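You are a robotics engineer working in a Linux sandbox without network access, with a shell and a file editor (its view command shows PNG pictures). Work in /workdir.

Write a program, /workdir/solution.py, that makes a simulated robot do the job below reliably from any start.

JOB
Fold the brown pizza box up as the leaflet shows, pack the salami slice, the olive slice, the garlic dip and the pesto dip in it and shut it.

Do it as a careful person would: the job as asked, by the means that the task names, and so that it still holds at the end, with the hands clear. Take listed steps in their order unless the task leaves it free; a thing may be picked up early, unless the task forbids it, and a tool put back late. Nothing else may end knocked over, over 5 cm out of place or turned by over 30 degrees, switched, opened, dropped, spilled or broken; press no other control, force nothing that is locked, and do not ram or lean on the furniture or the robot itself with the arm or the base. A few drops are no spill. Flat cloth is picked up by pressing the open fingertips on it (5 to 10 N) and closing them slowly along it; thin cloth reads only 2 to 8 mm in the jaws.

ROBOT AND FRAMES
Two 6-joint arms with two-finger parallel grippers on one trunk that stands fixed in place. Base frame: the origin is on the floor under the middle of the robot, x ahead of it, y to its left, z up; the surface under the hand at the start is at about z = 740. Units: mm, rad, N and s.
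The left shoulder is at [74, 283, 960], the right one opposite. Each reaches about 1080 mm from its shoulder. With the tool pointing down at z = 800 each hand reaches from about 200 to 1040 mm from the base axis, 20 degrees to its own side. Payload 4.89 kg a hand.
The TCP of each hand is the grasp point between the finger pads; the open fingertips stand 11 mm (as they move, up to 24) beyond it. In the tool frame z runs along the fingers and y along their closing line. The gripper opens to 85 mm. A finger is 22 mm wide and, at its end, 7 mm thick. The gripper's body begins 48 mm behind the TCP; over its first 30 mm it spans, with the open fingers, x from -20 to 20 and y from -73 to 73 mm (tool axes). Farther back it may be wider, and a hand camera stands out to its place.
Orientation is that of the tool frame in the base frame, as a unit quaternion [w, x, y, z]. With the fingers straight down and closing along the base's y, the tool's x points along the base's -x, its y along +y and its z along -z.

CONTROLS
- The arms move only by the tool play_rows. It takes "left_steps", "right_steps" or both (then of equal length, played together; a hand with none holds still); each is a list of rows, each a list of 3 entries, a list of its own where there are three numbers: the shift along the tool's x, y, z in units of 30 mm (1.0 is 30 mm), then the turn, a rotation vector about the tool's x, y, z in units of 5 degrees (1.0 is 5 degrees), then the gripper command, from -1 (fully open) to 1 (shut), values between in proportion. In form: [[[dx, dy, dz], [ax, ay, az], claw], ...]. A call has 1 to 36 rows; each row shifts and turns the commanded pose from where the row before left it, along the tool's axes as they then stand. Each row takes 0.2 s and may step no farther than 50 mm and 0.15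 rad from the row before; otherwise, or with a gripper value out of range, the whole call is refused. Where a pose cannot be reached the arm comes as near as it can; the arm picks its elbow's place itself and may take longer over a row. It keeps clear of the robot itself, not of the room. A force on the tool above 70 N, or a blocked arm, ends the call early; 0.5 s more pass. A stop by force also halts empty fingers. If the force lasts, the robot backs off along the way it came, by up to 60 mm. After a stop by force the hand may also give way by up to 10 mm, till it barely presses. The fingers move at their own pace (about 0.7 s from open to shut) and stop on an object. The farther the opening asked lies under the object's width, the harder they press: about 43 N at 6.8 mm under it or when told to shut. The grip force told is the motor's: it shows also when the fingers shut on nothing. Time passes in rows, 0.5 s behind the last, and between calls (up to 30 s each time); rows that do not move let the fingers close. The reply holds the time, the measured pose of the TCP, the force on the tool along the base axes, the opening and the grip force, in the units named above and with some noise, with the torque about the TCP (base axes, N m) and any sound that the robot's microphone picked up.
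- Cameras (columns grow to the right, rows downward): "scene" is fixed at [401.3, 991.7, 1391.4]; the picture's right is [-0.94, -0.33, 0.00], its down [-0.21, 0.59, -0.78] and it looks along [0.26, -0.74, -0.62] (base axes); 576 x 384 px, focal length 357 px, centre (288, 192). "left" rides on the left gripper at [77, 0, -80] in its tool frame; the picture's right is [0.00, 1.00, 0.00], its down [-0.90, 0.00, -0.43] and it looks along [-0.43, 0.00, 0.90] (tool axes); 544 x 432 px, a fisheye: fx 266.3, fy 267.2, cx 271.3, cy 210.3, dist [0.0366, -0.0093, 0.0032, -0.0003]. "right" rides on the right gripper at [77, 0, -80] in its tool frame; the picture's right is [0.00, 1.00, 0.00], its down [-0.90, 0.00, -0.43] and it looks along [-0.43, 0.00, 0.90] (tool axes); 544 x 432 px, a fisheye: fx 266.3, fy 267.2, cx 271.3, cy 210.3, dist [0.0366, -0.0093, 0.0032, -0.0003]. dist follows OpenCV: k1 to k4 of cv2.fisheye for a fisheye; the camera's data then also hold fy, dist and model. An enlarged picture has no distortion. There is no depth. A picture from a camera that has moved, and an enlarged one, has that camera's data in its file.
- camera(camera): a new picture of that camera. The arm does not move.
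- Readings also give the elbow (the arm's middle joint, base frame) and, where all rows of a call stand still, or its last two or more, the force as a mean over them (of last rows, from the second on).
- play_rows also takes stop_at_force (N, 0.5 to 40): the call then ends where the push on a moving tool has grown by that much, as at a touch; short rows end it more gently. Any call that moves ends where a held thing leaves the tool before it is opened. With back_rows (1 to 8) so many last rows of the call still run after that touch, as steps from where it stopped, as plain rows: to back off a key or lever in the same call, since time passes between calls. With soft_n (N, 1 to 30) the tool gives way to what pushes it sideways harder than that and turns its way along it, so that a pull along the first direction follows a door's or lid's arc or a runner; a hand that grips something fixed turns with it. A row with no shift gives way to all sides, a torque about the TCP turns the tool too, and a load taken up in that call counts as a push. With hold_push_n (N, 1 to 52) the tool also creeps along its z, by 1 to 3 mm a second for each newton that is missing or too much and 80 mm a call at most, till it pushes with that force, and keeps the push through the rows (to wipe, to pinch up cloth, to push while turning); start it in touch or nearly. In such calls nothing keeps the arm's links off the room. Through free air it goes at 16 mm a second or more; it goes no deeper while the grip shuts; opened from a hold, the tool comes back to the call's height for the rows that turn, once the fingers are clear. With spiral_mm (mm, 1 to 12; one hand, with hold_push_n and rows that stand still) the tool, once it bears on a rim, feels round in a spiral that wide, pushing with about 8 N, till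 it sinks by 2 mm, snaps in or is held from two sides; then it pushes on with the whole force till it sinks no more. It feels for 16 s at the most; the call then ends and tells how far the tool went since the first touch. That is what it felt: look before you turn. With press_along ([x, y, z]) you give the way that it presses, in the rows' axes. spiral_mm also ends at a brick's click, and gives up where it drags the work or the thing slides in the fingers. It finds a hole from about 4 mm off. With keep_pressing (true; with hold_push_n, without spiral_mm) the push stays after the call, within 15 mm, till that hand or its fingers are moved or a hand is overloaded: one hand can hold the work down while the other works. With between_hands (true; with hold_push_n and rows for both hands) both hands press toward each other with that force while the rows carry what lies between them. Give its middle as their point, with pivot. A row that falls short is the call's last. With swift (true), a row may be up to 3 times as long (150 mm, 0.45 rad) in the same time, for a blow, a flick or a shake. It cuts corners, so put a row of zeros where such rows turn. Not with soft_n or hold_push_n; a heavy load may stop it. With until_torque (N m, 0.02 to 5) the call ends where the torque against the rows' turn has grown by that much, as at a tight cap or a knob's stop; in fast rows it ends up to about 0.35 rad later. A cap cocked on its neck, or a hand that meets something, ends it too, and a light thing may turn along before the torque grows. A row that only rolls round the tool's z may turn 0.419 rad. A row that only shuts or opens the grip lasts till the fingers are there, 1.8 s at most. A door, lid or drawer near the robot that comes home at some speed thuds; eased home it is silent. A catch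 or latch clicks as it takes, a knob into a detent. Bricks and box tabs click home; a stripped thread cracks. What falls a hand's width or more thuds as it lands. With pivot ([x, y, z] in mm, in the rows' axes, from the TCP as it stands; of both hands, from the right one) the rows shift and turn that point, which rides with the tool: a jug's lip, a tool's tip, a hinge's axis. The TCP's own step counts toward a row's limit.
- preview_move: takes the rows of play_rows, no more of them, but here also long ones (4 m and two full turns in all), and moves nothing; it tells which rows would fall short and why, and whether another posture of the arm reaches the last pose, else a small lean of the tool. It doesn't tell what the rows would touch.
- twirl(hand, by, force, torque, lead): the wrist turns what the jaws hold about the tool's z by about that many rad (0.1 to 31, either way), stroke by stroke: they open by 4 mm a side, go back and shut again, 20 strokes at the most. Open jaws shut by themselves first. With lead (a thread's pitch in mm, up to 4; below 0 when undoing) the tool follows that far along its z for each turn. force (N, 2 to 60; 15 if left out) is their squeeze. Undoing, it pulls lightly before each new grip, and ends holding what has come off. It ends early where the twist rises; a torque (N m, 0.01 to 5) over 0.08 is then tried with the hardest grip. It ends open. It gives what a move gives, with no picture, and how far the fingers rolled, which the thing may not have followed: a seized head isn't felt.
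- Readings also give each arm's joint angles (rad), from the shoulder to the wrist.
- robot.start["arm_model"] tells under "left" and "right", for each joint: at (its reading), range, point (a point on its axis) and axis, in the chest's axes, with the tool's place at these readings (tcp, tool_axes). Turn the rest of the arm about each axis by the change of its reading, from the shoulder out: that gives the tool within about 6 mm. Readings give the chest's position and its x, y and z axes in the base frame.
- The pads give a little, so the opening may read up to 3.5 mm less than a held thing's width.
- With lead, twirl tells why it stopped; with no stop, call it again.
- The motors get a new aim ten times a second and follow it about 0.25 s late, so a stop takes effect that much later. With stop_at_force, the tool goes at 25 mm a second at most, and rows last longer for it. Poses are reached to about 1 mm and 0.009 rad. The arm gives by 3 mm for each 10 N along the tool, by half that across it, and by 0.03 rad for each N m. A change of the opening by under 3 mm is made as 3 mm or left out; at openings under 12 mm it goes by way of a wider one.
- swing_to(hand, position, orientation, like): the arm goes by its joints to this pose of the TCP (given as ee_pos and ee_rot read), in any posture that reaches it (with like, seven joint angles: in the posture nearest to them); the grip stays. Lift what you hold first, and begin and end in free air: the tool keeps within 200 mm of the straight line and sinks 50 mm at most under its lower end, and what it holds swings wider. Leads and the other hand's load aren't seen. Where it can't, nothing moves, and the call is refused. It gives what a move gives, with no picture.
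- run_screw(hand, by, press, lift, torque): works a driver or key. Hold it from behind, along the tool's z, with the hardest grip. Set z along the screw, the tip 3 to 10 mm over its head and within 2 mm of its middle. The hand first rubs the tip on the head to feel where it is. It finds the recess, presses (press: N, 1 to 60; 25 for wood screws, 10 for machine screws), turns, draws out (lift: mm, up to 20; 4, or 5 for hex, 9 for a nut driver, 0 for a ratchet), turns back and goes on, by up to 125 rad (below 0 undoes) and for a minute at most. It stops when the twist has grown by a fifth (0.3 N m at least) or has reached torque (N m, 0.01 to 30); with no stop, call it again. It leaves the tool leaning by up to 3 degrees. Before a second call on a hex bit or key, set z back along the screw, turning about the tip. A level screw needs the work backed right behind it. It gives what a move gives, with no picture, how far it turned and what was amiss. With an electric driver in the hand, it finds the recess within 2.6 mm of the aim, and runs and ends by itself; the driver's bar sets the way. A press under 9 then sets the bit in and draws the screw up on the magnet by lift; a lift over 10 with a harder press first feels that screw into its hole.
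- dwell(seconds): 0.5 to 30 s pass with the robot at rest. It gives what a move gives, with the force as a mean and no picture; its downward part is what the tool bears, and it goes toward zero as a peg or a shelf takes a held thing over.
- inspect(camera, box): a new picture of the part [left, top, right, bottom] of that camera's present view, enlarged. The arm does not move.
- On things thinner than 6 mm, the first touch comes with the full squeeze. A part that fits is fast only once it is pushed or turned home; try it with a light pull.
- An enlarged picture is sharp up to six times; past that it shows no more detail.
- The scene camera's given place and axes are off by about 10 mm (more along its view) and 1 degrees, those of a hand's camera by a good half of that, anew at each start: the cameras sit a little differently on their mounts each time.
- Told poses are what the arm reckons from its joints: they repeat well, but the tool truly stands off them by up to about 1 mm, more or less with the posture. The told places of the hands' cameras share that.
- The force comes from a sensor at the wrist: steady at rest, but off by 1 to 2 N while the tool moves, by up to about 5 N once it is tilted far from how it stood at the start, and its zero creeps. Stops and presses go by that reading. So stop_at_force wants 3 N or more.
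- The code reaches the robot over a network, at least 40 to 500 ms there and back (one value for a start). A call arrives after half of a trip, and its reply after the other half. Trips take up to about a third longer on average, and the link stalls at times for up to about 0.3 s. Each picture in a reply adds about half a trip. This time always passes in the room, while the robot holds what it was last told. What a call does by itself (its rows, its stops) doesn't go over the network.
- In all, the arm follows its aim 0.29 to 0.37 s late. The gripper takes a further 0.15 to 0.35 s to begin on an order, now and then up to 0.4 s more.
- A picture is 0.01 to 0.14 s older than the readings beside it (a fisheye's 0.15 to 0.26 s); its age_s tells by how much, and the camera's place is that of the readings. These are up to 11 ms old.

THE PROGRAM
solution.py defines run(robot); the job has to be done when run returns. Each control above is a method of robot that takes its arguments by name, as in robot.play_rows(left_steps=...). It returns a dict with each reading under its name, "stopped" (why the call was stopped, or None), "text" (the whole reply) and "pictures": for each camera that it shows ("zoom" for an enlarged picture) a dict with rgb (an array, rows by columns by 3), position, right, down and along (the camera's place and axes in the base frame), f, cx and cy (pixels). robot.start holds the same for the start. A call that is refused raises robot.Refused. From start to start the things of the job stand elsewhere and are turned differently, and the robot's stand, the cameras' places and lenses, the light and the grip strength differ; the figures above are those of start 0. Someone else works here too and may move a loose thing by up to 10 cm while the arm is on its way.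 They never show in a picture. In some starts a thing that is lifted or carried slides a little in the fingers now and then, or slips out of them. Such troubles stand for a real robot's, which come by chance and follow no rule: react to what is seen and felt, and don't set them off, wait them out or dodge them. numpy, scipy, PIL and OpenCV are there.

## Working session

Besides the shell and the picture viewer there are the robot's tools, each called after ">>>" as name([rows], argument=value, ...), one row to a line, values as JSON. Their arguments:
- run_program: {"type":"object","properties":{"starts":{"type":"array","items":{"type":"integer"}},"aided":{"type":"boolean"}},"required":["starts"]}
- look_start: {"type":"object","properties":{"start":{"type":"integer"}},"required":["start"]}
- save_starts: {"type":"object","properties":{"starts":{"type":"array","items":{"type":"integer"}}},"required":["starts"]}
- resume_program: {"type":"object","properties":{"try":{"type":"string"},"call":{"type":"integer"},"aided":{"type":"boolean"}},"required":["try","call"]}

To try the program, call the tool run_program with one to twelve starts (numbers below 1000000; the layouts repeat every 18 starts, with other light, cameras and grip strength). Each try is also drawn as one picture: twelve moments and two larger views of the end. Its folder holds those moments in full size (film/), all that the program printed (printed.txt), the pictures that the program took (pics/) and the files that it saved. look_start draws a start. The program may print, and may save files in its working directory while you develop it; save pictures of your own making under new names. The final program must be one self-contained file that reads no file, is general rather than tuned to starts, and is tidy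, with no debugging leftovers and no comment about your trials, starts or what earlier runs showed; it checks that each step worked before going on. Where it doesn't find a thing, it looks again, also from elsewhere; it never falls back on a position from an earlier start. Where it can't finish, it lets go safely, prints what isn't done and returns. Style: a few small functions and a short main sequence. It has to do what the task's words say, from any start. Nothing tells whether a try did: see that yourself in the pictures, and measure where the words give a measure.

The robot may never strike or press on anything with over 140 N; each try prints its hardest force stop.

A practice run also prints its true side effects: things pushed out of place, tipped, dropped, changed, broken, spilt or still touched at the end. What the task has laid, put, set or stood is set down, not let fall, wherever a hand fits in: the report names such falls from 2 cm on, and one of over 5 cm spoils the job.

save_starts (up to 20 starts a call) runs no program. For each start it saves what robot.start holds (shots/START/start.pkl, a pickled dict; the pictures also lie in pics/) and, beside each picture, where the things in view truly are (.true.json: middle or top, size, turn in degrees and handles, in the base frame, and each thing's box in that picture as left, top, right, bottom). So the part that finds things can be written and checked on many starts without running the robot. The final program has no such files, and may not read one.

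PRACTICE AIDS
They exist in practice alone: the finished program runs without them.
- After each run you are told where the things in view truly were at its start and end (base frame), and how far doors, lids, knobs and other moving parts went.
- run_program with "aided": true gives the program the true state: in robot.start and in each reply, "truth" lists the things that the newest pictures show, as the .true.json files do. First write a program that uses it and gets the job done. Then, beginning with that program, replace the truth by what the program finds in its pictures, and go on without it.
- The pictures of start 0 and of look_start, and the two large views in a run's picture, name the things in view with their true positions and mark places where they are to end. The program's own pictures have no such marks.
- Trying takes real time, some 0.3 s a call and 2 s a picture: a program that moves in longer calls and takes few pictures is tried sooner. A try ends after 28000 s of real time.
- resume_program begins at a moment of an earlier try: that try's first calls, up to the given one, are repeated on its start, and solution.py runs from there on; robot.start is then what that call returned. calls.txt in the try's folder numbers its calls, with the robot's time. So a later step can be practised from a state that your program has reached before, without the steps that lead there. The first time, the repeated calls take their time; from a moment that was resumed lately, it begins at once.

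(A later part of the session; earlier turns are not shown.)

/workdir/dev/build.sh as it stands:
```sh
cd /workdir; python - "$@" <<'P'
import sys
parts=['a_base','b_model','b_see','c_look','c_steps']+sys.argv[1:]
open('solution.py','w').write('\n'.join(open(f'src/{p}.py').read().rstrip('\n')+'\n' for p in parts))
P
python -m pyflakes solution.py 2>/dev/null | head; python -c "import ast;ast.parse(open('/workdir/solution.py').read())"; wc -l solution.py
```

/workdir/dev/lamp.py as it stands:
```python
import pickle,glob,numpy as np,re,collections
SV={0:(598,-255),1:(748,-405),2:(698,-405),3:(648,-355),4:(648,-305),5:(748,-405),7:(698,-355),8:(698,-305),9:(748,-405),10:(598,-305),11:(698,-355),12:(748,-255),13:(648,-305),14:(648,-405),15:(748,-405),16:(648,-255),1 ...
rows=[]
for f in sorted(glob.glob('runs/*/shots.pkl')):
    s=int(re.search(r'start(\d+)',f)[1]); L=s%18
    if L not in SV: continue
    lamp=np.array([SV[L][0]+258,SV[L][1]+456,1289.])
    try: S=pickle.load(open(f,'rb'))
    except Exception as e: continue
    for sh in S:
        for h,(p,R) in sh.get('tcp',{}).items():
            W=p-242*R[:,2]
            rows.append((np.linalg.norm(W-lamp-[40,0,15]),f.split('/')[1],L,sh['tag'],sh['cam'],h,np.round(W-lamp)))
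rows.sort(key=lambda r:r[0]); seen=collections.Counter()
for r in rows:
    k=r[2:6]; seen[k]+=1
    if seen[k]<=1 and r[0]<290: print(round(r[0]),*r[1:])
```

>>> run_program(starts=[179,190,196,198,199,187], aided=true)

```text
start 179: the program ran to its end; ended at 850 s after 324 calls; force stops 0; side effects: none; picture: runs/102_start179/film.png
truly, at the start (base frame, mm): brown pizza box middle [636.0, 145.0, 741.0], turned -10.0 degrees; salami slice middle [616.0, -226.0, 760.0], turned -75.0 degrees; brown pizza box inside top [636.0, 147.0, 743.0], turned -10.0 degrees; olive slice middle [696.0, -205.0, 760.0], turned -75.0 degrees; garlic dip middle [767.0, -150.0, 763.0], turned -75.0 degrees; pesto dip middle [824.0, -207.0, 763.0], turned -75.0 degrees; pump piston middle [698.0, -430.0, 754.0], turned -90.0 degrees; serving board middle [713.0, -200.0, 745.0], turned -75.0 degrees; soap valve middle [598.0, -405.0, 752.0], turned -90.0 degrees; brown pizza box left side middle [521.0, 166.0, 741.0], turned to 0.0 degrees (shut 90.0, open 0.0); pump spring middle [628.0, -475.0, 753.0], turned -90.0 degrees; brown pizza box left back ear middle [543.0, 286.0, 741.0], turned to 0.0 degrees (shut 90.0, open 0.0); brown pizza box back wall middle [658.0, 265.0, 741.0], turned to -0.0 degrees (shut 90.0, open 0.0); brown pizza box left front ear middle [499.0, 46.0, 741.0], turned to -0.0 degrees (shut 90.0, open 0.0); bristle head middle [528.0, -475.0, 759.0], turned -90.0 degrees; brown pizza box front wall middle [614.0, 26.0, 741.0], turned to -0.0 degrees (shut 90.0, open 0.0)
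truly, at the end (base frame, mm): brown pizza box middle [654.0, 171.0, 741.0], turned 15.0 degrees; salami slice middle [640.0, 135.0, 753.0], turned -165.0 degrees; brown pizza box inside top [653.0, 173.0, 743.0], turned 15.0 degrees; olive slice middle [622.0, 206.0, 753.0], turned -165.0 degrees; garlic dip middle [714.0, 156.0, 756.0], turned -81.0 degrees; pesto dip middle [692.0, 226.0, 756.0], turned -76.0 degrees; brown pizza box wall top middle [678.0, 81.0, 792.0], turned to 86.4 degrees (shut 90.0, open 0.0); brown pizza box lid flap middle [676.0, 89.0, 773.0], turned to 87.5 degrees (shut 90.0, open 0.0); brown pizza box front wall middle [679.0, 78.0, 767.0], turned to 89.4 degrees (shut 90.0, open 0.0); brown pizza box inner wall middle [677.0, 85.0, 767.0], turned to 92.8 degrees (shut 90.0, open 0.0); brown pizza box lid middle [652.0, 178.0, 792.0], turned to 92.0 degrees (shut 90.0, open 0.0); brown pizza box left lid wing middle [570.0, 152.0, 773.0], turned to 92.4 degrees (shut 90.0, open 0.0); brown pizza box left side middle [565.0, 147.0, 767.0], turned to 89.9 degrees (shut 90.0, open 0.0); brown pizza box right lid wing middle [736.0, 197.0, 773.0], turned to 93.0 degrees (shut 90.0, open 0.0); brown pizza box right side middle [742.0, 195.0, 767.0], turned to 90.7 degrees (shut 90.0, open 0.0); leaflet middle [927.0, 120.0, 885.0], turned -90.0 degrees
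truly, parts that move: brown pizza box left side turns from 90 (shut) to 0 (open) degrees: 0 at the start, 0 to 139.7 on the way, 89.9 at the end; brown pizza box left back ear turns from 90 (shut) to 0 (open) degrees: 0 at the start, -10.6 to 143.1 on the way, 89.4 at the end; brown pizza box back wall turns from 90 (shut) to 0 (open) degrees: -0 at the start, -0 to 90.5 on the way, 87.4 at the end; brown pizza box left front ear turns from 90 (shut) to 0 (open) degrees: -0 at the start, -10.7 to 138.7 on the way, 89.6 at the end; brown pizza box front wall turns from 90 (shut) to 0 (open) degrees: -0 at the start, -0.1 to 90.6 on the way, 89.4 at the end; brown pizza box lid turns from 90 (shut) to 0 (open) degrees: 0 at the start, -0.5 to 92 on the way, 92 at the end; brown pizza box left lid wing turns from 90 (shut) to 0 (open) degrees: 0 at the start, 0 to 154.7 on the way, 92.4 at the end; brown pizza box right back ear turns from 90 (shut) to 0 (open) degrees: 0 at the start, -5.5 to 145.4 on the way, 89.5 at the end

start 190: the program ran to its end; ended at 890 s after 334 calls; force stops 0; side effects: none; picture: runs/102_start190/film.png
truly, at the start (base frame, mm): brown pizza box middle [634.0, 182.0, 741.0], turned 9.0 degrees; salami slice middle [797.0, -111.0, 760.0], turned 109.0 degrees; brown pizza box inside top [634.0, 184.0, 743.0], turned 9.0 degrees; olive slice middle [719.0, -137.0, 760.0], turned 109.0 degrees; garlic dip middle [652.0, -197.0, 763.0], turned 109.0 degrees; pesto dip middle [592.0, -144.0, 763.0], turned 109.0 degrees; pump piston middle [698.0, -330.0, 754.0], turned -90.0 degrees; soap valve middle [598.0, -305.0, 752.0], turned -90.0 degrees; pump spring middle [628.0, -375.0, 753.0], turned -90.0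 degrees; brown pizza box back wall middle [616.0, 303.0, 741.0], turned to -0.0 degrees (shut 90.0, open 0.0); serving board middle [702.0, -143.0, 745.0], turned 109.0 degrees; brown pizza box lid middle [599.0, 418.0, 741.0], turned to -0.0 degrees (shut 90.0, open 0.0); bristle head middle [528.0, -375.0, 759.0], turned -90.0 degrees; brown pizza box right back ear middle [731.0, 320.0, 741.0], turned to 0.0 degrees (shut 90.0, open 0.0); brown pizza box right lid wing middle [704.0, 437.0, 741.0], turned to 0.0 degrees (shut 90.0, open 0.0); brown pizza box left back ear middle [501.0, 285.0, 741.0], turned to 0.0 degrees (shut 90.0, open 0.0)
truly, at the end (base frame, mm): brown pizza box middle [654.0, 172.0, 741.0], turned 15.0 degrees; salami slice middle [640.0, 135.0, 753.0], turned 15.0 degrees; brown pizza box inside top [654.0, 174.0, 743.0], turned 15.0 degrees; olive slice middle [621.0, 206.0, 753.0], turned 15.0 degrees; garlic dip middle [714.0, 155.0, 756.0], turned 121.0 degrees; pesto dip middle [694.0, 226.0, 756.0], turned 96.0 degrees; brown pizza box wall top middle [678.0, 82.0, 792.0], turned to 86.0 degrees (shut 90.0, open 0.0); brown pizza box lid flap middle [676.0, 90.0, 772.0], turned to 87.4 degrees (shut 90.0, open 0.0); brown pizza box front wall middle [679.0, 79.0, 767.0], turned to 89.4 degrees (shut 90.0, open 0.0); brown pizza box inner wall middle [677.0, 85.0, 767.0], turned to 93.2 degrees (shut 90.0, open 0.0); brown pizza box lid middle [652.0, 179.0, 792.0], turned to 92.2 degrees (shut 90.0, open 0.0); brown pizza box left lid wing middle [570.0, 153.0, 772.0], turned to 93.5 degrees (shut 90.0, open 0.0); brown pizza box left side middle [566.0, 148.0, 767.0], turned to 90.2 degrees (shut 90.0, open 0.0); brown pizza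 box right lid wing middle [736.0, 198.0, 772.0], turned to 94.4 degrees (shut 90.0, open 0.0); brown pizza box right side middle [742.0, 196.0, 767.0], turned to 90.6 degrees (shut 90.0, open 0.0); serving board middle [702.0, -143.0, 745.0], turned 109.0 degrees
truly, parts that move: brown pizza box back wall turns from 90 (shut) to 0 (open) degrees: -0 at the start, -0 to 90.5 on the way, 87.5 at the end; brown pizza box lid turns from 90 (shut) to 0 (open) degrees: -0 at the start, -0.5 to 92.2 on the way, 92.2 at the end; brown pizza box right back ear turns from 90 (shut) to 0 (open) degrees: 0 at the start, -5.5 to 145.4 on the way, 89.5 at the end; brown pizza box right lid wing turns from 90 (shut) to 0 (open) degrees: 0 at the start, -0.1 to 158.3 on the way, 94.4 at the end; brown pizza box left back ear turns from 90 (shut) to 0 (open) degrees: 0 at the start, -9.6 to 143.6 on the way, 89.5 at the end; brown pizza box left lid wing turns from 90 (shut) to 0 (open) degrees: 0 at the start, 0 to 156.8 on the way, 93.5 at the end; brown pizza box left side turns from 90 (shut) to 0 (open) degrees: -0 at the start, -0 to 139.2 on the way, 90.2 at the end; brown pizza box front wall turns from 90 (shut) to 0 (open) degrees: -0 at the start, -0.1 to 90.6 on the way, 89.4 at the end

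start 196: the program ran to its end; ended at 855 s after 328 calls; force stops 0; side effects: none; picture: runs/102_start196/film.png
truly, at the start (base frame, mm): brown pizza box middle [747.0, 290.0, 741.0], turned 4.0 degrees; salami slice middle [700.0, -41.0, 760.0], turned -100.0 degrees; brown pizza box inside top [747.0, 291.0, 743.0], turned 4.0 degrees; olive slice middle [781.0, -56.0, 760.0], turned -100.0 degrees; garlic dip middle [869.0, -35.0, 763.0], turned -100.0 degrees; pesto dip middle [896.0, -111.0, 763.0], turned -100.0 degrees; brown pizza box left back ear middle [622.0, 402.0, 741.0], turned to 0.0 degrees (shut 90.0, open 0.0); brown pizza box left side middle [631.0, 281.0, 741.0], turned to 0.0 degrees (shut 90.0, open 0.0); soap valve middle [648.0, -255.0, 752.0], turned -90.0 degrees; brown pizza box left lid wing middle [624.0, 523.0, 741.0], turned to 0.0 degrees (shut 90.0, open 0.0); brown pizza box back wall middle [738.0, 411.0, 741.0], turned to -0.0 degrees (shut 90.0, open 0.0); pump piston middle [748.0, -280.0, 754.0], turned -90.0 degrees; pump spring middle [678.0, -325.0, 753.0], turned -90.0 degrees; bristle head middle [578.0, -325.0, 759.0], turned -90.0 degrees; brown pizza box lid middle [730.0, 527.0, 741.0], turned to 0.0 degrees (shut 90.0, open 0.0); brown pizza box left front ear middle [640.0, 159.0, 741.0], turned to -0.0 degrees (shut 90.0, open 0.0)
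truly, at the end (base frame, mm): brown pizza box middle [659.0, 180.0, 741.0], turned 17.0 degrees; salami slice middle [648.0, 142.0, 753.0], turned -163.0 degrees; brown pizza box inside top [659.0, 182.0, 743.0], turned 17.0 degrees; olive slice middle [624.0, 212.0, 753.0], turned -163.0 degrees; garlic dip middle [721.0, 165.0, 756.0], turned -108.0 degrees; pesto dip middle [698.0, 235.0, 756.0], turned -103.0 degrees; brown pizza box wall top middle [686.0, 91.0, 792.0], turned to 87.3 degrees (shut 90.0, open 0.0); brown pizza box lid flap middle [684.0, 99.0, 771.0], turned to 87.3 degrees (shut 90.0, open 0.0); brown pizza box front wall middle [687.0, 88.0, 767.0], turned to 89.4 degrees (shut 90.0, open 0.0); brown pizza box inner wall middle [685.0, 95.0, 767.0], turned to 91.9 degrees (shut 90.0, open 0.0); brown pizza box lid middle [657.0, 187.0, 792.0], turned to 92.3 degrees (shut 90.0, open 0.0); brown pizza box right lid wing middle [740.0, 209.0, 772.0], turned to 94.6 degrees (shut 90.0, open 0.0); brown pizza box right side middle [747.0, 207.0, 767.0], turned to 89.9 degrees (shut 90.0, open 0.0); brown pizza box left lid wing middle [576.0, 159.0, 772.0], turned to 93.8 degrees (shut 90.0, open 0.0); serving board middle [798.0, -59.0, 745.0], turned -100.0 degrees; brown pizza box left side middle [572.0, 154.0, 767.0], turned to 90.7 degrees (shut 90.0, open 0.0)
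truly, parts that move: brown pizza box left back ear turns from 90 (shut) to 0 (open) degrees: 0 at the start, -8.8 to 144.8 on the way, 89.5 at the end; brown pizza box left side turns from 90 (shut) to 0 (open) degrees: 0 at the start, 0 to 138.8 on the way, 90.7 at the end; brown pizza box left lid wing turns from 90 (shut) to 0 (open) degrees: 0 at the start, -0.1 to 157.2 on the way, 93.8 at the end; brown pizza box back wall turns from 90 (shut) to 0 (open) degrees: -0 at the start, -0 to 90.5 on the way, 87.5 at the end; brown pizza box lid turns from 90 (shut) to 0 (open) degrees: 0 at the start, -0.5 to 92.3 on the way, 92.3 at the end; brown pizza box left front ear turns from 90 (shut) to 0 (open) degrees: -0 at the start, -8.8 to 138.3 on the way, 89.6 at the end; brown pizza box right lid wing turns from 90 (shut) to 0 (open) degrees: 0 at the start, 0 to 158.8 on the way, 94.6 at the end; brown pizza box right back ear turns from 90 (shut) to 0 (open) degrees: 0 at the start, -7.8 to 143.9 on the way, 89.4 at the end

start 198: the program ran to its end; ended at 848 s after 328 calls; force stops 0; side effects: none; picture: runs/102_start198/film.png
truly, at the start (base frame, mm): brown pizza box middle [662.0, 275.0, 741.0], turned 18.0 degrees; salami slice middle [921.0, -108.0, 760.0], turned 73.0 degrees; brown pizza box inside top [662.0, 276.0, 743.0], turned 18.0 degrees; olive slice middle [843.0, -83.0, 760.0], turned 73.0 degrees; garlic dip middle [753.0, -92.0, 763.0], turned 73.0 degrees; pesto dip middle [736.0, -13.0, 763.0], turned 73.0 degrees; pump piston middle [698.0, -280.0, 754.0], turned -90.0 degrees; soap valve middle [598.0, -255.0, 752.0], turned -90.0 degrees; pump spring middle [628.0, -325.0, 753.0], turned -90.0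 degrees; bristle head middle [528.0, -325.0, 759.0], turned -90.0 degrees; brush stand middle [608.0, -440.0, 751.0], turned -90.0 degrees; brown pizza box left side middle [551.0, 239.0, 741.0], turned to 0.0 degrees (shut 90.0, open 0.0); brown pizza box left front ear middle [589.0, 123.0, 741.0], turned to -0.0 degrees (shut 90.0, open 0.0); leaflet middle [887.0, -440.0, 873.0], turned -90.0 degrees; brown pizza box left back ear middle [515.0, 355.0, 741.0], turned to 0.0 degrees (shut 90.0, open 0.0); serving board middle [825.0, -78.0, 745.0], turned 73.0 degrees
truly, at the end (base frame, mm): brown pizza box middle [654.0, 183.0, 741.0], turned 15.0 degrees; salami slice middle [641.0, 145.0, 753.0], turned 15.0 degrees; brown pizza box inside top [654.0, 184.0, 743.0], turned 15.0 degrees; olive slice middle [621.0, 216.0, 753.0], turned 15.0 degrees; garlic dip middle [713.0, 165.0, 756.0], turned 63.0 degrees; pesto dip middle [695.0, 236.0, 756.0], turned 57.0 degrees; brown pizza box wall top middle [679.0, 93.0, 792.0], turned to 86.3 degrees (shut 90.0, open 0.0); brown pizza box lid flap middle [677.0, 101.0, 771.0], turned to 87.2 degrees (shut 90.0, open 0.0); brown pizza box front wall middle [680.0, 90.0, 767.0], turned to 89.4 degrees (shut 90.0, open 0.0); brown pizza box inner wall middle [678.0, 96.0, 767.0], turned to 92.9 degrees (shut 90.0, open 0.0); brown pizza box lid middle [652.0, 190.0, 792.0], turned to 92.4 degrees (shut 90.0, open 0.0); brown pizza box left lid wing middle [570.0, 164.0, 772.0], turned to 92.0 degrees (shut 90.0, open 0.0); brown pizza box left side middle [566.0, 159.0, 767.0], turned to 90.6 degrees (shut 90.0, open 0.0); brown pizza box right lid wing middle [736.0, 209.0, 772.0], turned to 92.8 degrees (shut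 90.0, open 0.0); brown pizza box right side middle [743.0, 207.0, 767.0], turned to 89.3 degrees (shut 90.0, open 0.0); serving board middle [825.0, -78.0, 745.0], turned 73.0 degrees
truly, parts that move: brown pizza box left side turns from 90 (shut) to 0 (open) degrees: 0 at the start, 0 to 140.1 on the way, 90.6 at the end; brown pizza box left front ear turns from 90 (shut) to 0 (open) degrees: -0 at the start, -11.4 to 138.4 on the way, 89.6 at the end; brown pizza box left back ear turns from 90 (shut) to 0 (open) degrees: 0 at the start, -11.4 to 145.1 on the way, 89.5 at the end; brown pizza box back wall turns from 90 (shut) to 0 (open) degrees: -0 at the start, -0.3 to 90.5 on the way, 87.5 at the end; brown pizza box lid turns from 90 (shut) to 0 (open) degrees: 0 at the start, -0.6 to 92.4 on the way, 92.4 at the end; brown pizza box left lid wing turns from 90 (shut) to 0 (open) degrees: 0 at the start, 0 to 154.3 on the way, 92 at the end; brown pizza box right lid wing turns from 90 (shut) to 0 (open) degrees: 0 at the start, 0 to 155.9 on the way, 92.8 at the end; brown pizza box right back ear turns from 90 (shut) to 0 (open) degrees: 0 at the start, -7.4 to 143 on the way, 89.4 at the end

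start 199: the program ran to its end; ended at 963 s after 307 calls; force stops 0; side effects: none; picture: runs/102_start199/film.png
truly, at the start (base frame, mm): brown pizza box middle [809.0, 128.0, 741.0], turned 2.0 degrees; salami slice middle [739.0, -165.0, 760.0], turned -96.0 degrees; brown pizza box inside top [809.0, 129.0, 743.0], turned 2.0 degrees; olive slice middle [821.0, -174.0, 760.0], turned -96.0 degrees; garlic dip middle [907.0, -148.0, 763.0], turned -96.0 degrees; pesto dip middle [939.0, -222.0, 763.0], turned -96.0 degrees; bristle head middle [678.0, -475.0, 759.0], turned -90.0 degrees; soap valve middle [748.0, -405.0, 752.0], turned -90.0 degrees; brown pizza box left side middle [693.0, 124.0, 741.0], turned to 0.0 degrees (shut 90.0, open 0.0); pump spring middle [778.0, -475.0, 753.0], turned -90.0 degrees; brown pizza box left back ear middle [689.0, 245.0, 741.0], turned to 0.0 degrees (shut 90.0, open 0.0); pump piston middle [848.0, -430.0, 754.0], turned -90.0 degrees; brown pizza box left front ear middle [697.0, 1.0, 741.0], turned to -0.0 degrees (shut 90.0, open 0.0); brown pizza box left lid wing middle [695.0, 366.0, 741.0], turned to 0.0 degrees (shut 90.0, open 0.0); brush stand middle [758.0, -590.0, 751.0], turned -90.0 degrees; brown pizza box back wall middle [805.0, 249.0, 741.0], turned to -0.0 degrees (shut 90.0, open 0.0)
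truly, at the end (base frame, mm): brown pizza box middle [761.0, 138.0, 741.0], turned 20.0 degrees; salami slice middle [749.0, 101.0, 753.0], turned -160.0 degrees; brown pizza box inside top [761.0, 140.0, 743.0], turned 20.0 degrees; olive slice middle [725.0, 169.0, 753.0], turned -160.0 degrees; garlic dip middle [823.0, 127.0, 756.0], turned -94.0 degrees; pesto dip middle [795.0, 195.0, 756.0], turned -89.0 degrees; brown pizza box wall top middle [794.0, 51.0, 792.0], turned to 87.1 degrees (shut 90.0, open 0.0); brown pizza box lid flap middle [791.0, 58.0, 772.0], turned to 87.5 degrees (shut 90.0, open 0.0); brown pizza box front wall middle [795.0, 48.0, 767.0], turned to 89.4 degrees (shut 90.0, open 0.0); brown pizza box inner wall middle [792.0, 54.0, 767.0], turned to 92.1 degrees (shut 90.0, open 0.0); brown pizza box lid middle [759.0, 145.0, 792.0], turned to 92.1 degrees (shut 90.0, open 0.0); brown pizza box right lid wing middle [840.0, 171.0, 773.0], turned to 94.8 degrees (shut 90.0, open 0.0); brown pizza box left lid wing middle [681.0, 113.0, 773.0], turned to 97.1 degrees (shut 90.0, open 0.0); brown pizza box right side middle [847.0, 170.0, 767.0], turned to 89.7 degrees (shut 90.0, open 0.0); brown pizza box left side middle [676.0, 107.0, 767.0], turned to 90.7 degrees (shut 90.0, open 0.0); serving board middle [839.0, -176.0, 745.0], turned -96.0 degrees
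truly, parts that move: brown pizza box left side turns from 90 (shut) to 0 (open) degrees: 0 at the start, 0 to 140.1 on the way, 90.7 at the end; brown pizza box left back ear turns from 90 (shut) to 0 (open) degrees: 0 at the start, -11.5 to 145.1 on the way, 89.5 at the end; brown pizza box left front ear turns from 90 (shut) to 0 (open) degrees: -0 at the start, -11.6 to 139.2 on the way, 89.6 at the end; brown pizza box left lid wing turns from 90 (shut) to 0 (open) degrees: 0 at the start, -0.3 to 162.7 on the way, 97.1 at the end; brown pizza box back wall turns from 90 (shut) to 0 (open) degrees: -0 at the start, -0 to 90.5 on the way, 87.5 at the end; brown pizza box lid turns from 90 (shut) to 0 (open) degrees: 0 at the start, -0.4 to 92.1 on the way, 92.1 at the end; brown pizza box right back ear turns from 90 (shut) to 0 (open) degrees: 0 at the start, -5 to 142.8 on the way, 89.4 at the end; brown pizza box right lid wing turns from 90 (shut) to 0 (open) degrees: 0 at the start, 0 to 158.8 on the way, 94.8 at the end

start 187: the program ran to its end; ended at 922 s after 319 calls; force stops 0; side effects: none; picture: runs/102_start187/film.png
truly, at the start (base frame, mm): brown pizza box middle [743.0, 178.0, 741.0], turned -4.0 degrees; salami slice middle [906.0, -225.0, 760.0], turned 70.0 degrees; brown pizza box inside top [743.0, 180.0, 743.0], turned -4.0 degrees; olive slice middle [829.0, -197.0, 760.0], turned 70.0 degrees; garlic dip middle [739.0, -202.0, 763.0], turned 70.0 degrees; pesto dip middle [725.0, -123.0, 763.0], turned 70.0 degrees; soap valve middle [698.0, -355.0, 752.0], turned -90.0 degrees; bristle head middle [628.0, -425.0, 759.0], turned -90.0 degrees; pump spring middle [728.0, -425.0, 753.0], turned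 -90.0 degrees; pump piston middle [798.0, -380.0, 754.0], turned -90.0 degrees; serving board middle [812.0, -191.0, 745.0], turned 70.0 degrees; brown pizza box left side middle [627.0, 185.0, 741.0], turned to 0.0 degrees (shut 90.0, open 0.0); brown pizza box left front ear middle [619.0, 63.0, 741.0], turned to -0.0 degrees (shut 90.0, open 0.0); brown pizza box left back ear middle [634.0, 306.0, 741.0], turned to 0.0 degrees (shut 90.0, open 0.0); brush stand middle [708.0, -540.0, 751.0], turned -90.0 degrees; brown pizza box front wall middle [736.0, 57.0, 741.0], turned to -0.0 degrees (shut 90.0, open 0.0)
truly, at the end (base frame, mm): brown pizza box middle [712.0, 142.0, 741.0], turned 19.0 degrees; salami slice middle [701.0, 104.0, 753.0], turned 19.0 degrees; brown pizza box inside top [712.0, 144.0, 743.0], turned 19.0 degrees; olive slice middle [676.0, 173.0, 753.0], turned 19.0 degrees; garlic dip middle [775.0, 130.0, 756.0], turned 72.0 degrees; pesto dip middle [749.0, 198.0, 756.0], turned 65.0 degrees; brown pizza box wall top middle [743.0, 54.0, 792.0], turned to 87.3 degrees (shut 90.0, open 0.0); brown pizza box lid flap middle [740.0, 62.0, 771.0], turned to 87.1 degrees (shut 90.0, open 0.0); brown pizza box front wall middle [744.0, 51.0, 767.0], turned to 89.4 degrees (shut 90.0, open 0.0); brown pizza box inner wall middle [742.0, 58.0, 767.0], turned to 91.8 degrees (shut 90.0, open 0.0); brown pizza box lid middle [710.0, 149.0, 791.0], turned to 92.6 degrees (shut 90.0, open 0.0); brown pizza box right lid wing middle [792.0, 174.0, 772.0], turned to 95.1 degrees (shut 90.0, open 0.0); brown pizza box right side middle [799.0, 172.0, 767.0], turned to 90.2 degrees (shut 90.0, open 0.0); brown pizza box left lid wing middle [630.0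, 118.0, 772.0], turned to 93.7 degrees (shut 90.0, open 0.0); brown pizza box left side middle [626.0, 112.0, 767.0], turned to 89.7 degrees (shut 90.0, open 0.0); serving board middle [812.0, -191.0, 745.0], turned 70.0 degrees
truly, parts that move: brown pizza box left side turns from 90 (shut) to 0 (open) degrees: 0 at the start, 0 to 139.1 on the way, 89.7 at the end; brown pizza box left front ear turns from 90 (shut) to 0 (open) degrees: -0 at the start, -9.3 to 140.5 on the way, 89.6 at the end; brown pizza box left back ear turns from 90 (shut) to 0 (open) degrees: 0 at the start, -9.3 to 142.2 on the way, 89.4 at the end; brown pizza box front wall turns from 90 (shut) to 0 (open) degrees: -0 at the start, -0.1 to 90.6 on the way, 89.4 at the end; brown pizza box back wall turns from 90 (shut) to 0 (open) degrees: -0 at the start, -0 to 90.5 on the way, 87.5 at the end; brown pizza box lid turns from 90 (shut) to 0 (open) degrees: 0 at the start, -0.5 to 92.6 on the way, 92.6 at the end; brown pizza box left lid wing turns from 90 (shut) to 0 (open) degrees: 0 at the start, 0 to 157.2 on the way, 93.7 at the end; brown pizza box right back ear turns from 90 (shut) to 0 (open) degrees: 0 at the start, -5.5 to 144.7 on the way, 89.5 at the end
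```

```bash
cd /workdir; grep -c -E 'leant|blocked|limit|out of reach' runs/102_*/log.txt; for f in runs/102_*/log.txt; do echo $f; grep -E ' CAL ' $f | cut -c1-110; grep ' FIT ' $f | awk '{printf "%s/%s ", $(NF>0?3:3),$4}' | cut -c1-10 >/dev/null; grep ' FIT ' $f | tail -1 | cut -c1-120; grep ' FIT ' $f | grep -c False; done; python dev/lamp.py | grep 102_ | head
```

```text
runs/102_start179/log.txt:0
runs/102_start187/log.txt:0
runs/102_start190/log.txt:0
runs/102_start196/log.txt:0
runs/102_start198/log.txt:0
runs/102_start199/log.txt:0
runs/102_start179/log.txt
2 CAL 502 True err (-3.2 -2.5 0.1) [ 0.26 -1.05  3.   -0.01 -0.51 -0.26]
8 CAL 1223 True err (1.3 0.6 -0.1) [ 3.13  2.42  5.12 -0.06 -0.5  -0.16]
8 CAL 1225 True err (1.4 0.6 -0.0) [ 3.29  2.4   5.13 -0.06 -0.5  -0.21]
33 CAL 1313 True err (0.6 0.8 -0.1) [-1.860e+00 -2.590e+00 -1.641e+01 -4.000e-01  2.000e-02 -1.000e-02]
33 CAL 1314 True err (0.6 0.9 -0.1) [ -1.87  -2.65 -16.42  -0.41   0.02  -0.02]
324 FIT flap True 234 err (0.9 0.8 -0.1) dev (1.1 0.0 0.0) [-59, 14, 36, 232, 232, 234]
1
runs/102_start187/log.txt
2 CAL 416 True err (2.1 -9.4 -0.2) [ 0.03  2.15 -4.42 -0.33 -0.15 -0.08]
8 CAL 1253 True err (0.9 0.5 0.2) [ 7.23  1.59 -5.57 -0.16  0.08 -0.55]
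8 CAL 1245 True err (1.2 0.6 0.4) [ 7.5   1.61 -5.54 -0.15  0.14 -0.75]
33 CAL 1270 True err (-0.1 0.8 0.2) [-0.97  0.12  2.64 -0.24  0.2  -0.2 ]
33 CAL 1272 True err (-0.2 0.9 0.2) [-0.99  0.08  2.65 -0.24  0.22 -0.24]
319 FIT flap True 166 err (-1.7 0.7 -0.0) dev (1.6 0.1 0.0) [-26, -26, -15, 166, 164, 166]
1
runs/102_start190/log.txt
2 CAL 608 True err (5.4 -4.8 -0.1) [-0.15  2.78 -5.59 -0.12  0.11  0.05]
8 CAL 1281 True err (0.2 -0.5 0.0) [ 4.33 -0.93 -8.08  0.    0.15  0.04]
8 CAL 1284 True err (0.3 -0.5 0.0) [ 4.36 -0.96 -8.1  -0.    0.15  0.02]
33 CAL 1198 True err (0.5 0.4 0.2) [-3.6  -0.35 10.36  0.14  0.18 -0.26]
33 CAL 1204 True err (0.4 0.5 0.2) [-3.64 -0.37 10.37  0.14  0.2  -0.3 ]
334 FIT flap True 251 err (0.1 0.6 0.1) dev (1.7 0.3 0.0) [-1, 64, 78, 251, 251, 250]
1
runs/102_start196/log.txt
2 CAL 440 True err (6.1 0.6 -0.3) [-0.02  0.21 -0.88  0.23  0.07  0.04]
8 CAL 1287 True err (-0.1 -0.7 -0.0) [-1.8  -6.62 -4.36  0.16  0.05 -0.2 ]
8 CAL 1285 True err (-0.1 -0.7 0.0) [-1.78 -6.66 -4.38  0.16  0.07 -0.25]
33 CAL 1254 True err (-1.2 -0.9 -0.0) [ 3.25 -3.18 -2.82  0.38  0.16 -0.54]
33 CAL 1262 True err (-1.5 -0.8 0.1) [ 3.18 -3.26 -2.84  0.38  0.21 -0.65]
328 FIT flap True 154 err (-2.4 -0.8 -0.0) dev (1.4 0.1 0.0) [-21, -31, -22, 154, 154, 154]
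1
runs/102_start198/log.txt
2 CAL 566 True err (nan nan nan) [ 0.06 -0.54  0.68 -0.55 -0.13 -0.07]
8 CAL 1235 True err (-0.1 -0.2 -0.0) [-5.96  2.21  1.9  -0.52 -0.15 -0.12]
8 CAL 1234 True err (-0.1 -0.2 0.0) [-5.98  2.13  1.88 -0.54 -0.15 -0.13]
33 CAL 1216 True err (0.5 0.8 -0.0) [-5.1  -1.92 10.91  0.26 -0.02  0.11]
33 CAL 1212 True err (0.5 0.8 -0.0) [-5.11 -1.92 10.92  0.26 -0.03  0.12]
328 FIT flap True 261 err (0.9 -0.1 -0.0) dev (0.7 0.3 0.0) [25, 91, 93, 261, 261, 261]
1
runs/102_start199/log.txt
2 CAL 334 True err (-3.7 -10.4 -0.6) [-0.02  0.39 -1.48 -0.63 -0.01  0.01]
8 CAL 1240 True err (-1.2 -0.2 -0.3) [ 6.16  4.68 -0.81 -0.32  0.24 -0.41]
8 CAL 1242 True err (-1.0 -0.0 -0.1) [ 6.37  4.66 -0.79 -0.31  0.3  -0.6 ]
33 CAL 1266 True err (-0.1 0.5 -0.2) [-1.53 -5.06 -5.7   0.01 -0.06 -0.31]
33 CAL 1272 True err (-0.3 0.6 -0.1) [-1.53 -5.05 -5.72  0.02 -0.04 -0.37]
307 FIT flap True 169 err (-1.1 0.7 -0.6) dev (1.6 0.2 0.0) [-74, 0, -4, 168, 169, 168]
1
```

```bash
cd /workdir && grep -H ' FIT ' runs/102_*/log.txt runs/091_start15[4-7]/log.txt | grep False | cut -c1-150; grep ' FIT ' runs/102_start179/log.txt | cut -c1-130; grep -h ' FIT flap' runs/091_*/log.txt runs/098_*/log.txt| grep 'dev (.* .* .*)' | cut -c1-120
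```

```text
runs/102_start179/log.txt:259 FIT - False 78 err (-0.9 0.9 -0.4) dev () [78, 78, 77]
runs/102_start187/log.txt:253 FIT - False 70 err (-0.5 1.0 -0.0) dev () [70, 70, 68]
runs/102_start190/log.txt:269 FIT - False 73 err (-1.4 0.6 -0.0) dev () [73, 73, 73]
runs/102_start196/log.txt:263 FIT - False 75 err (-1.9 -0.4 -0.1) dev () [74, 74, 75]
runs/102_start198/log.txt:263 FIT - False 76 err (0.1 0.5 -0.2) dev () [76, 76, 73]
runs/102_start199/log.txt:242 FIT - False 88 err (-1.1 0.6 -0.1) dev () [88, 88, 87]
runs/091_start154/log.txt:276 FIT - False 77 err (-1.5 0.2 -0.3) dev () [77, 77, 76]
runs/091_start155/log.txt:264 FIT - False 66 err (-3.0 -0.5 -0.4) dev () [66, 66, 59]
runs/091_start157/log.txt:246 FIT - False 78 err (-1.0 -0.3 -0.2) dev () [78, 78, 77]
17 FIT - True 563 err (1.0 0.8 0.0) dev () [561, 563, 561]
24 FIT - True 549 err (1.4 0.9 0.0) dev () [548, 548, 549]
38 FIT - True 470 err (1.2 0.6 -0.1) dev () [468, 468, 470]
45 FIT near side True 386 err (1.0 0.9 0.0) dev (2.5) [208, 156, 164, 385, 386, 386]
52 FIT far side True 373 err (1.2 0.8 0.1) dev (0.5) [369, 205, 360, 371, 371, 373]
64 FIT - True 302 err (1.0 0.3 -0.0) dev () [300, 300, 302]
70 FIT near front ear True 295 err (0.8 0.6 -0.0) dev (-1.0) [292, 272, 253, 295, 295, 295]
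76 FIT far front ear True 294 err (0.7 0.3 -0.1) dev (-1.0) [265, 250, 233, 292, 292, 294]
91 FIT inner wall True 217 err (0.4 0.8 -0.1) dev (0.0 0.0 0.0) [18, -1, -44, 217, 217, 217]
98 FIT inner wall True 209 err (0.4 0.7 -0.2) dev (0.0 0.0 0.0) [205, 205, 205, 205, 205, 209]
103 FIT - True 456 err (1.1 0.7 0.0) dev () [458, 456, 456]
113 FIT - True 441 err (0.8 1.2 -0.0) dev () [439, 439, 441]
118 FIT - True 337 err (1.1 0.9 -0.0) dev () [336, 336, 337]
124 FIT near back ear True 330 err (1.7 0.7 0.4) dev (-1.0) [317, 313, 290, 329, 329, 330]
130 FIT far back ear True 251 err (2.0 1.2 0.3) dev (-1.0) [221, 209, 192, 251, 251, 250]
136 FIT back wall True 282 err (1.4 2.0 0.1) dev (-3.3 1.5) [286, 294, 242, 282, 282, 278]
149 FIT - True 488 err (1.1 1.4 0.0) dev () [485, 485, 488]
154 FIT - True 321 err (1.3 2.0 0.1) dev () [317, 317, 321]
166 FIT near wing True 340 err (1.0 1.1 0.0) dev (1.4) [230, 198, 215, 337, 340, 331]
178 FIT far wing True 259 err (0.6 1.8 0.1) dev (1.7) [150, 120, 151, 256, 256, 259]
185 FIT flap True 228 err (1.3 0.4 0.0) dev (0.6) [164, 155, 132, 228, 228, 227]
204 FIT - True 81 err (1.3 1.1 -0.2) dev () [79, 79, 81]
232 FIT - True 131 err (1.2 1.9 -0.2) dev () [131, 131, 128]
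259 FIT - False 78 err (-0.9 0.9 -0.4) dev () [78, 78, 77]
286 FIT - True 116 err (-1.1 1.3 -0.3) dev () [116, 116, 116]
300 FIT - True 292 err (1.0 1.2 -0.2) dev () [297, 292, 291]
305 FIT - True 380 err (nan nan nan) dev () [380, 380, 375]
324 FIT flap True 234 err (0.9 0.8 -0.1) dev (1.1 0.0 0.0) [-59, 14, 36, 232, 232, 234]
341 FIT flap True 213 err (0.4 0.8 -0.1) dev (1.0 0.3 0.0) [43, 54, 47, 213, 213, 212]
329 FIT flap True 156 err (-3.1 -1.3 0.2) dev (1.7 0.1 0.0) [-59, -21, -17, 156, 155, 156]
315 FIT flap True 170 err (-0.9 1.3 -0.4) dev (1.0 0.0 0.0) [-27, -21, -19, 170, 170, 170]
311 FIT flap True 156 err (-0.9 -0.5 -0.2) dev (1.0 0.3 0.0) [-24, -7, -12, 156, 156, 156]
297 FIT flap True 164 err (-1.4 0.7 -0.1) dev (1.4 0.3 0.0) [-18, -15, -13, 164, 164, 164]
326 FIT flap True 175 err (-1.0 1.0 -0.4) dev (0.8 0.3 0.0) [0, -33, 2, 172, 172, 175]
324 FIT flap True 181 err (0.7 1.6 -0.1) dev (1.6 0.0 0.0) [15, -12, -1, 177, 177, 181]
519 FIT flap True 230 err (-0.9 1.8 -0.0) dev (1.4 0.3 0.0) [59, 40, 45, 230, 230, 229]
499 FIT flap True 230 err (0.6 -0.1 -0.4) dev (1.2 0.4 0.0) [55, 70, 67, 228, 230, 228]
423 FIT flap True 197 err (-0.5 0.8 -0.1) dev (0.9 0.2 0.0) [12, -6, 4, 197, 197, 193]
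```

```bash
cd /workdir && bash dev/build.sh && cp -r src old/src_ctx12b && cp solution.py old/solution_103.py && awk 'length>120' solution.py | wc -l; grep -n -i -E 'truth|debug|open\(|start [0-9]|trial|log\(' solution.py; cat src/b_see.py
```

```text
1212 solution.py
0
394:    grey = np.log(cv2.GaussianBlur(np.float32(picture['rgb']).mean(-1), (0, 0), .7) + 8)
480:        logs = np.log(cv2.GaussianBlur(rgb, (0, 0), .8) + 8)

# ---------------------------------------------------------------- seeing the food

Kind = namedtuple('Kind', 'width top squeeze grip_z tip_z sure')
Food = namedtuple('Food', 'name kind colour spots spot_radius place')
SLICE, DIP = Kind(50, 17.5, 46, 9, 4.5, .42), Kind(44, 26, 39, 24, 12, .52)
CHEESE, WHITE, GREEN = ((.4, .7), (.25, 1.5)), ((.03, -.1), (.22, .55)), ((1, .32), (.7, .47))
SALAMI = (-35.8, -6.7), (-14.8, 8.5), (3, -9.7), (22.7, 8.1)
OLIVES = (-38.3, -8.5), (-28.3, 7.3), (-20.3, -7.3), (-11.8, 8), (-1.3, -8.8), (5.2, 10.8), (13, -7.3), (23.2, 11)
FOODS = (Food('salami slice', SLICE, CHEESE, SALAMI, 9.4, (-24.5, -32)),
         Food('olive slice', SLICE, CHEESE, OLIVES, 4.8, (-24.5, 40)),
         Food('garlic dip', DIP, WHITE, (), 0, (52.5, -32)),
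         Food('pesto dip', DIP, GREEN, (), 0, (52.5, 40)))
Sight = namedtuple('Sight', 'score foot yaw')


def edge_field(image, faint):
    """The direction of edges, whichever side is brighter, as two layers that fade where edges are faint."""
    slopes = cv2.Sobel(image, -1, 1, 0) + 1j * cv2.Sobel(image, -1, 0, 1)
    field = (np.atleast_3d(slopes) ** 2).sum(-1)
    field /= np.abs(field) + faint ** 2
    return np.dstack([field.real, field.imag])


def food_template(food, yaw, step):
    """The edges and the area of the main colour on top of a thing that is turned by yaw."""
    ticks = np.arange(-1, 1.001, 1 / round(food.kind.width * (1.2 if food.spots else .65) / step))
    ticks *= len(ticks) // 2 * step
    x, y = np.moveaxis(np.stack(np.meshgrid(ticks, ticks, indexing='ij'), -1) @ rot('z', yaw)[:2, :2], -1, 0)

    def edges_of(distance):
        return edge_field(distance, 1) * np.exp(-(distance / step) ** 2)[..., None]

    if food.spots:
        spots = food.spot_radius - np.min([np.hypot(x - a, y - b) for a, b in food.spots], 0)
        outside = np.max([spots, np.abs(x + 8.5) - 38, np.abs(y) - 20.5], 0)
        crust = np.abs(x - 42) < 6                      # its sides tell one end of a slice from the other
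        edges = edges_of(spots) + 2 * edges_of(np.abs(y) - 24) * crust[..., None]
    else:
        outside = np.hypot(x, y) - 22
        edges = edges_of(outside)
    inside, rim = outside < 0, (outside > 0) & (outside < 4)
    return np.float32(edges / np.linalg.norm(edges, axis=-1).sum()), np.float32(inside / inside.sum() - rim / rim.sum())


def match_food(pictures, food, foot, radius, yaws, step, tilt=(0, 0)):
    """The match that all pictures agree on best, for a thing within radius of the point foot and in its plane."""
    templates = [food_template(food, yaw, step) for yaw in (yaws if food.spots else [0])]
    axes = Rotation.from_rotvec([*tilt, 0], degrees=True).as_matrix()
    top, margin, scores = food.kind.top * axes[:, 2], len(templates[0][0]) // 2, 0
    for picture in pictures:
        rgb, points = plan_view(picture, foot + top, (margin + radius // step) * step, step, axes=axes)
        logs = np.log(cv2.GaussianBlur(rgb, (0, 0), .8) + 8)
        off_colour = (logs @ [[-1, 1], [2, 0], [-1, -1]] - food.colour[0]) / food.colour[1]
        layers = np.float32(edge_field(logs, .35)), np.float32(np.exp(-(off_colour ** 2).sum(-1)))
        edges, colour = (np.array([cv2.matchTemplate(layers[k], template[k], cv2.TM_CCORR) for template in templates])
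                         for k in (0, 1))
        scores += edges * np.sqrt(np.clip(colour / .3, 0, 1)) / len(pictures)
    k, i, j = np.unravel_index(scores.argmax(), scores.shape)
    return Sight(scores[k, i, j], points[i + margin, j + margin] - top, yaws[k])


def match_tilted(pictures, food, sight):
    """Raises and tilts the plane of a level match while that helps, as what has fallen may lie on an edge."""
    best, tilt = sight, vec(0, 0)
    steps = [sign * step for step in np.diag([6, 6, 3]) for sign in (1, -1)]
    for _ in range(12):
        tries = [match_food(pictures, food, best.foot + [0, 0, z], 10, best.yaw + vec(-3, 0, 3), 1, tilt + turn)
                 for *turn, z in steps]
        k = np.argmax([match.score for match in tries])
        if tries[k].score <= best.score:
            break
        best, tilt = tries[k], tilt + steps[k][:2]
    return best if best.score > sight.score + .05 else sight
```

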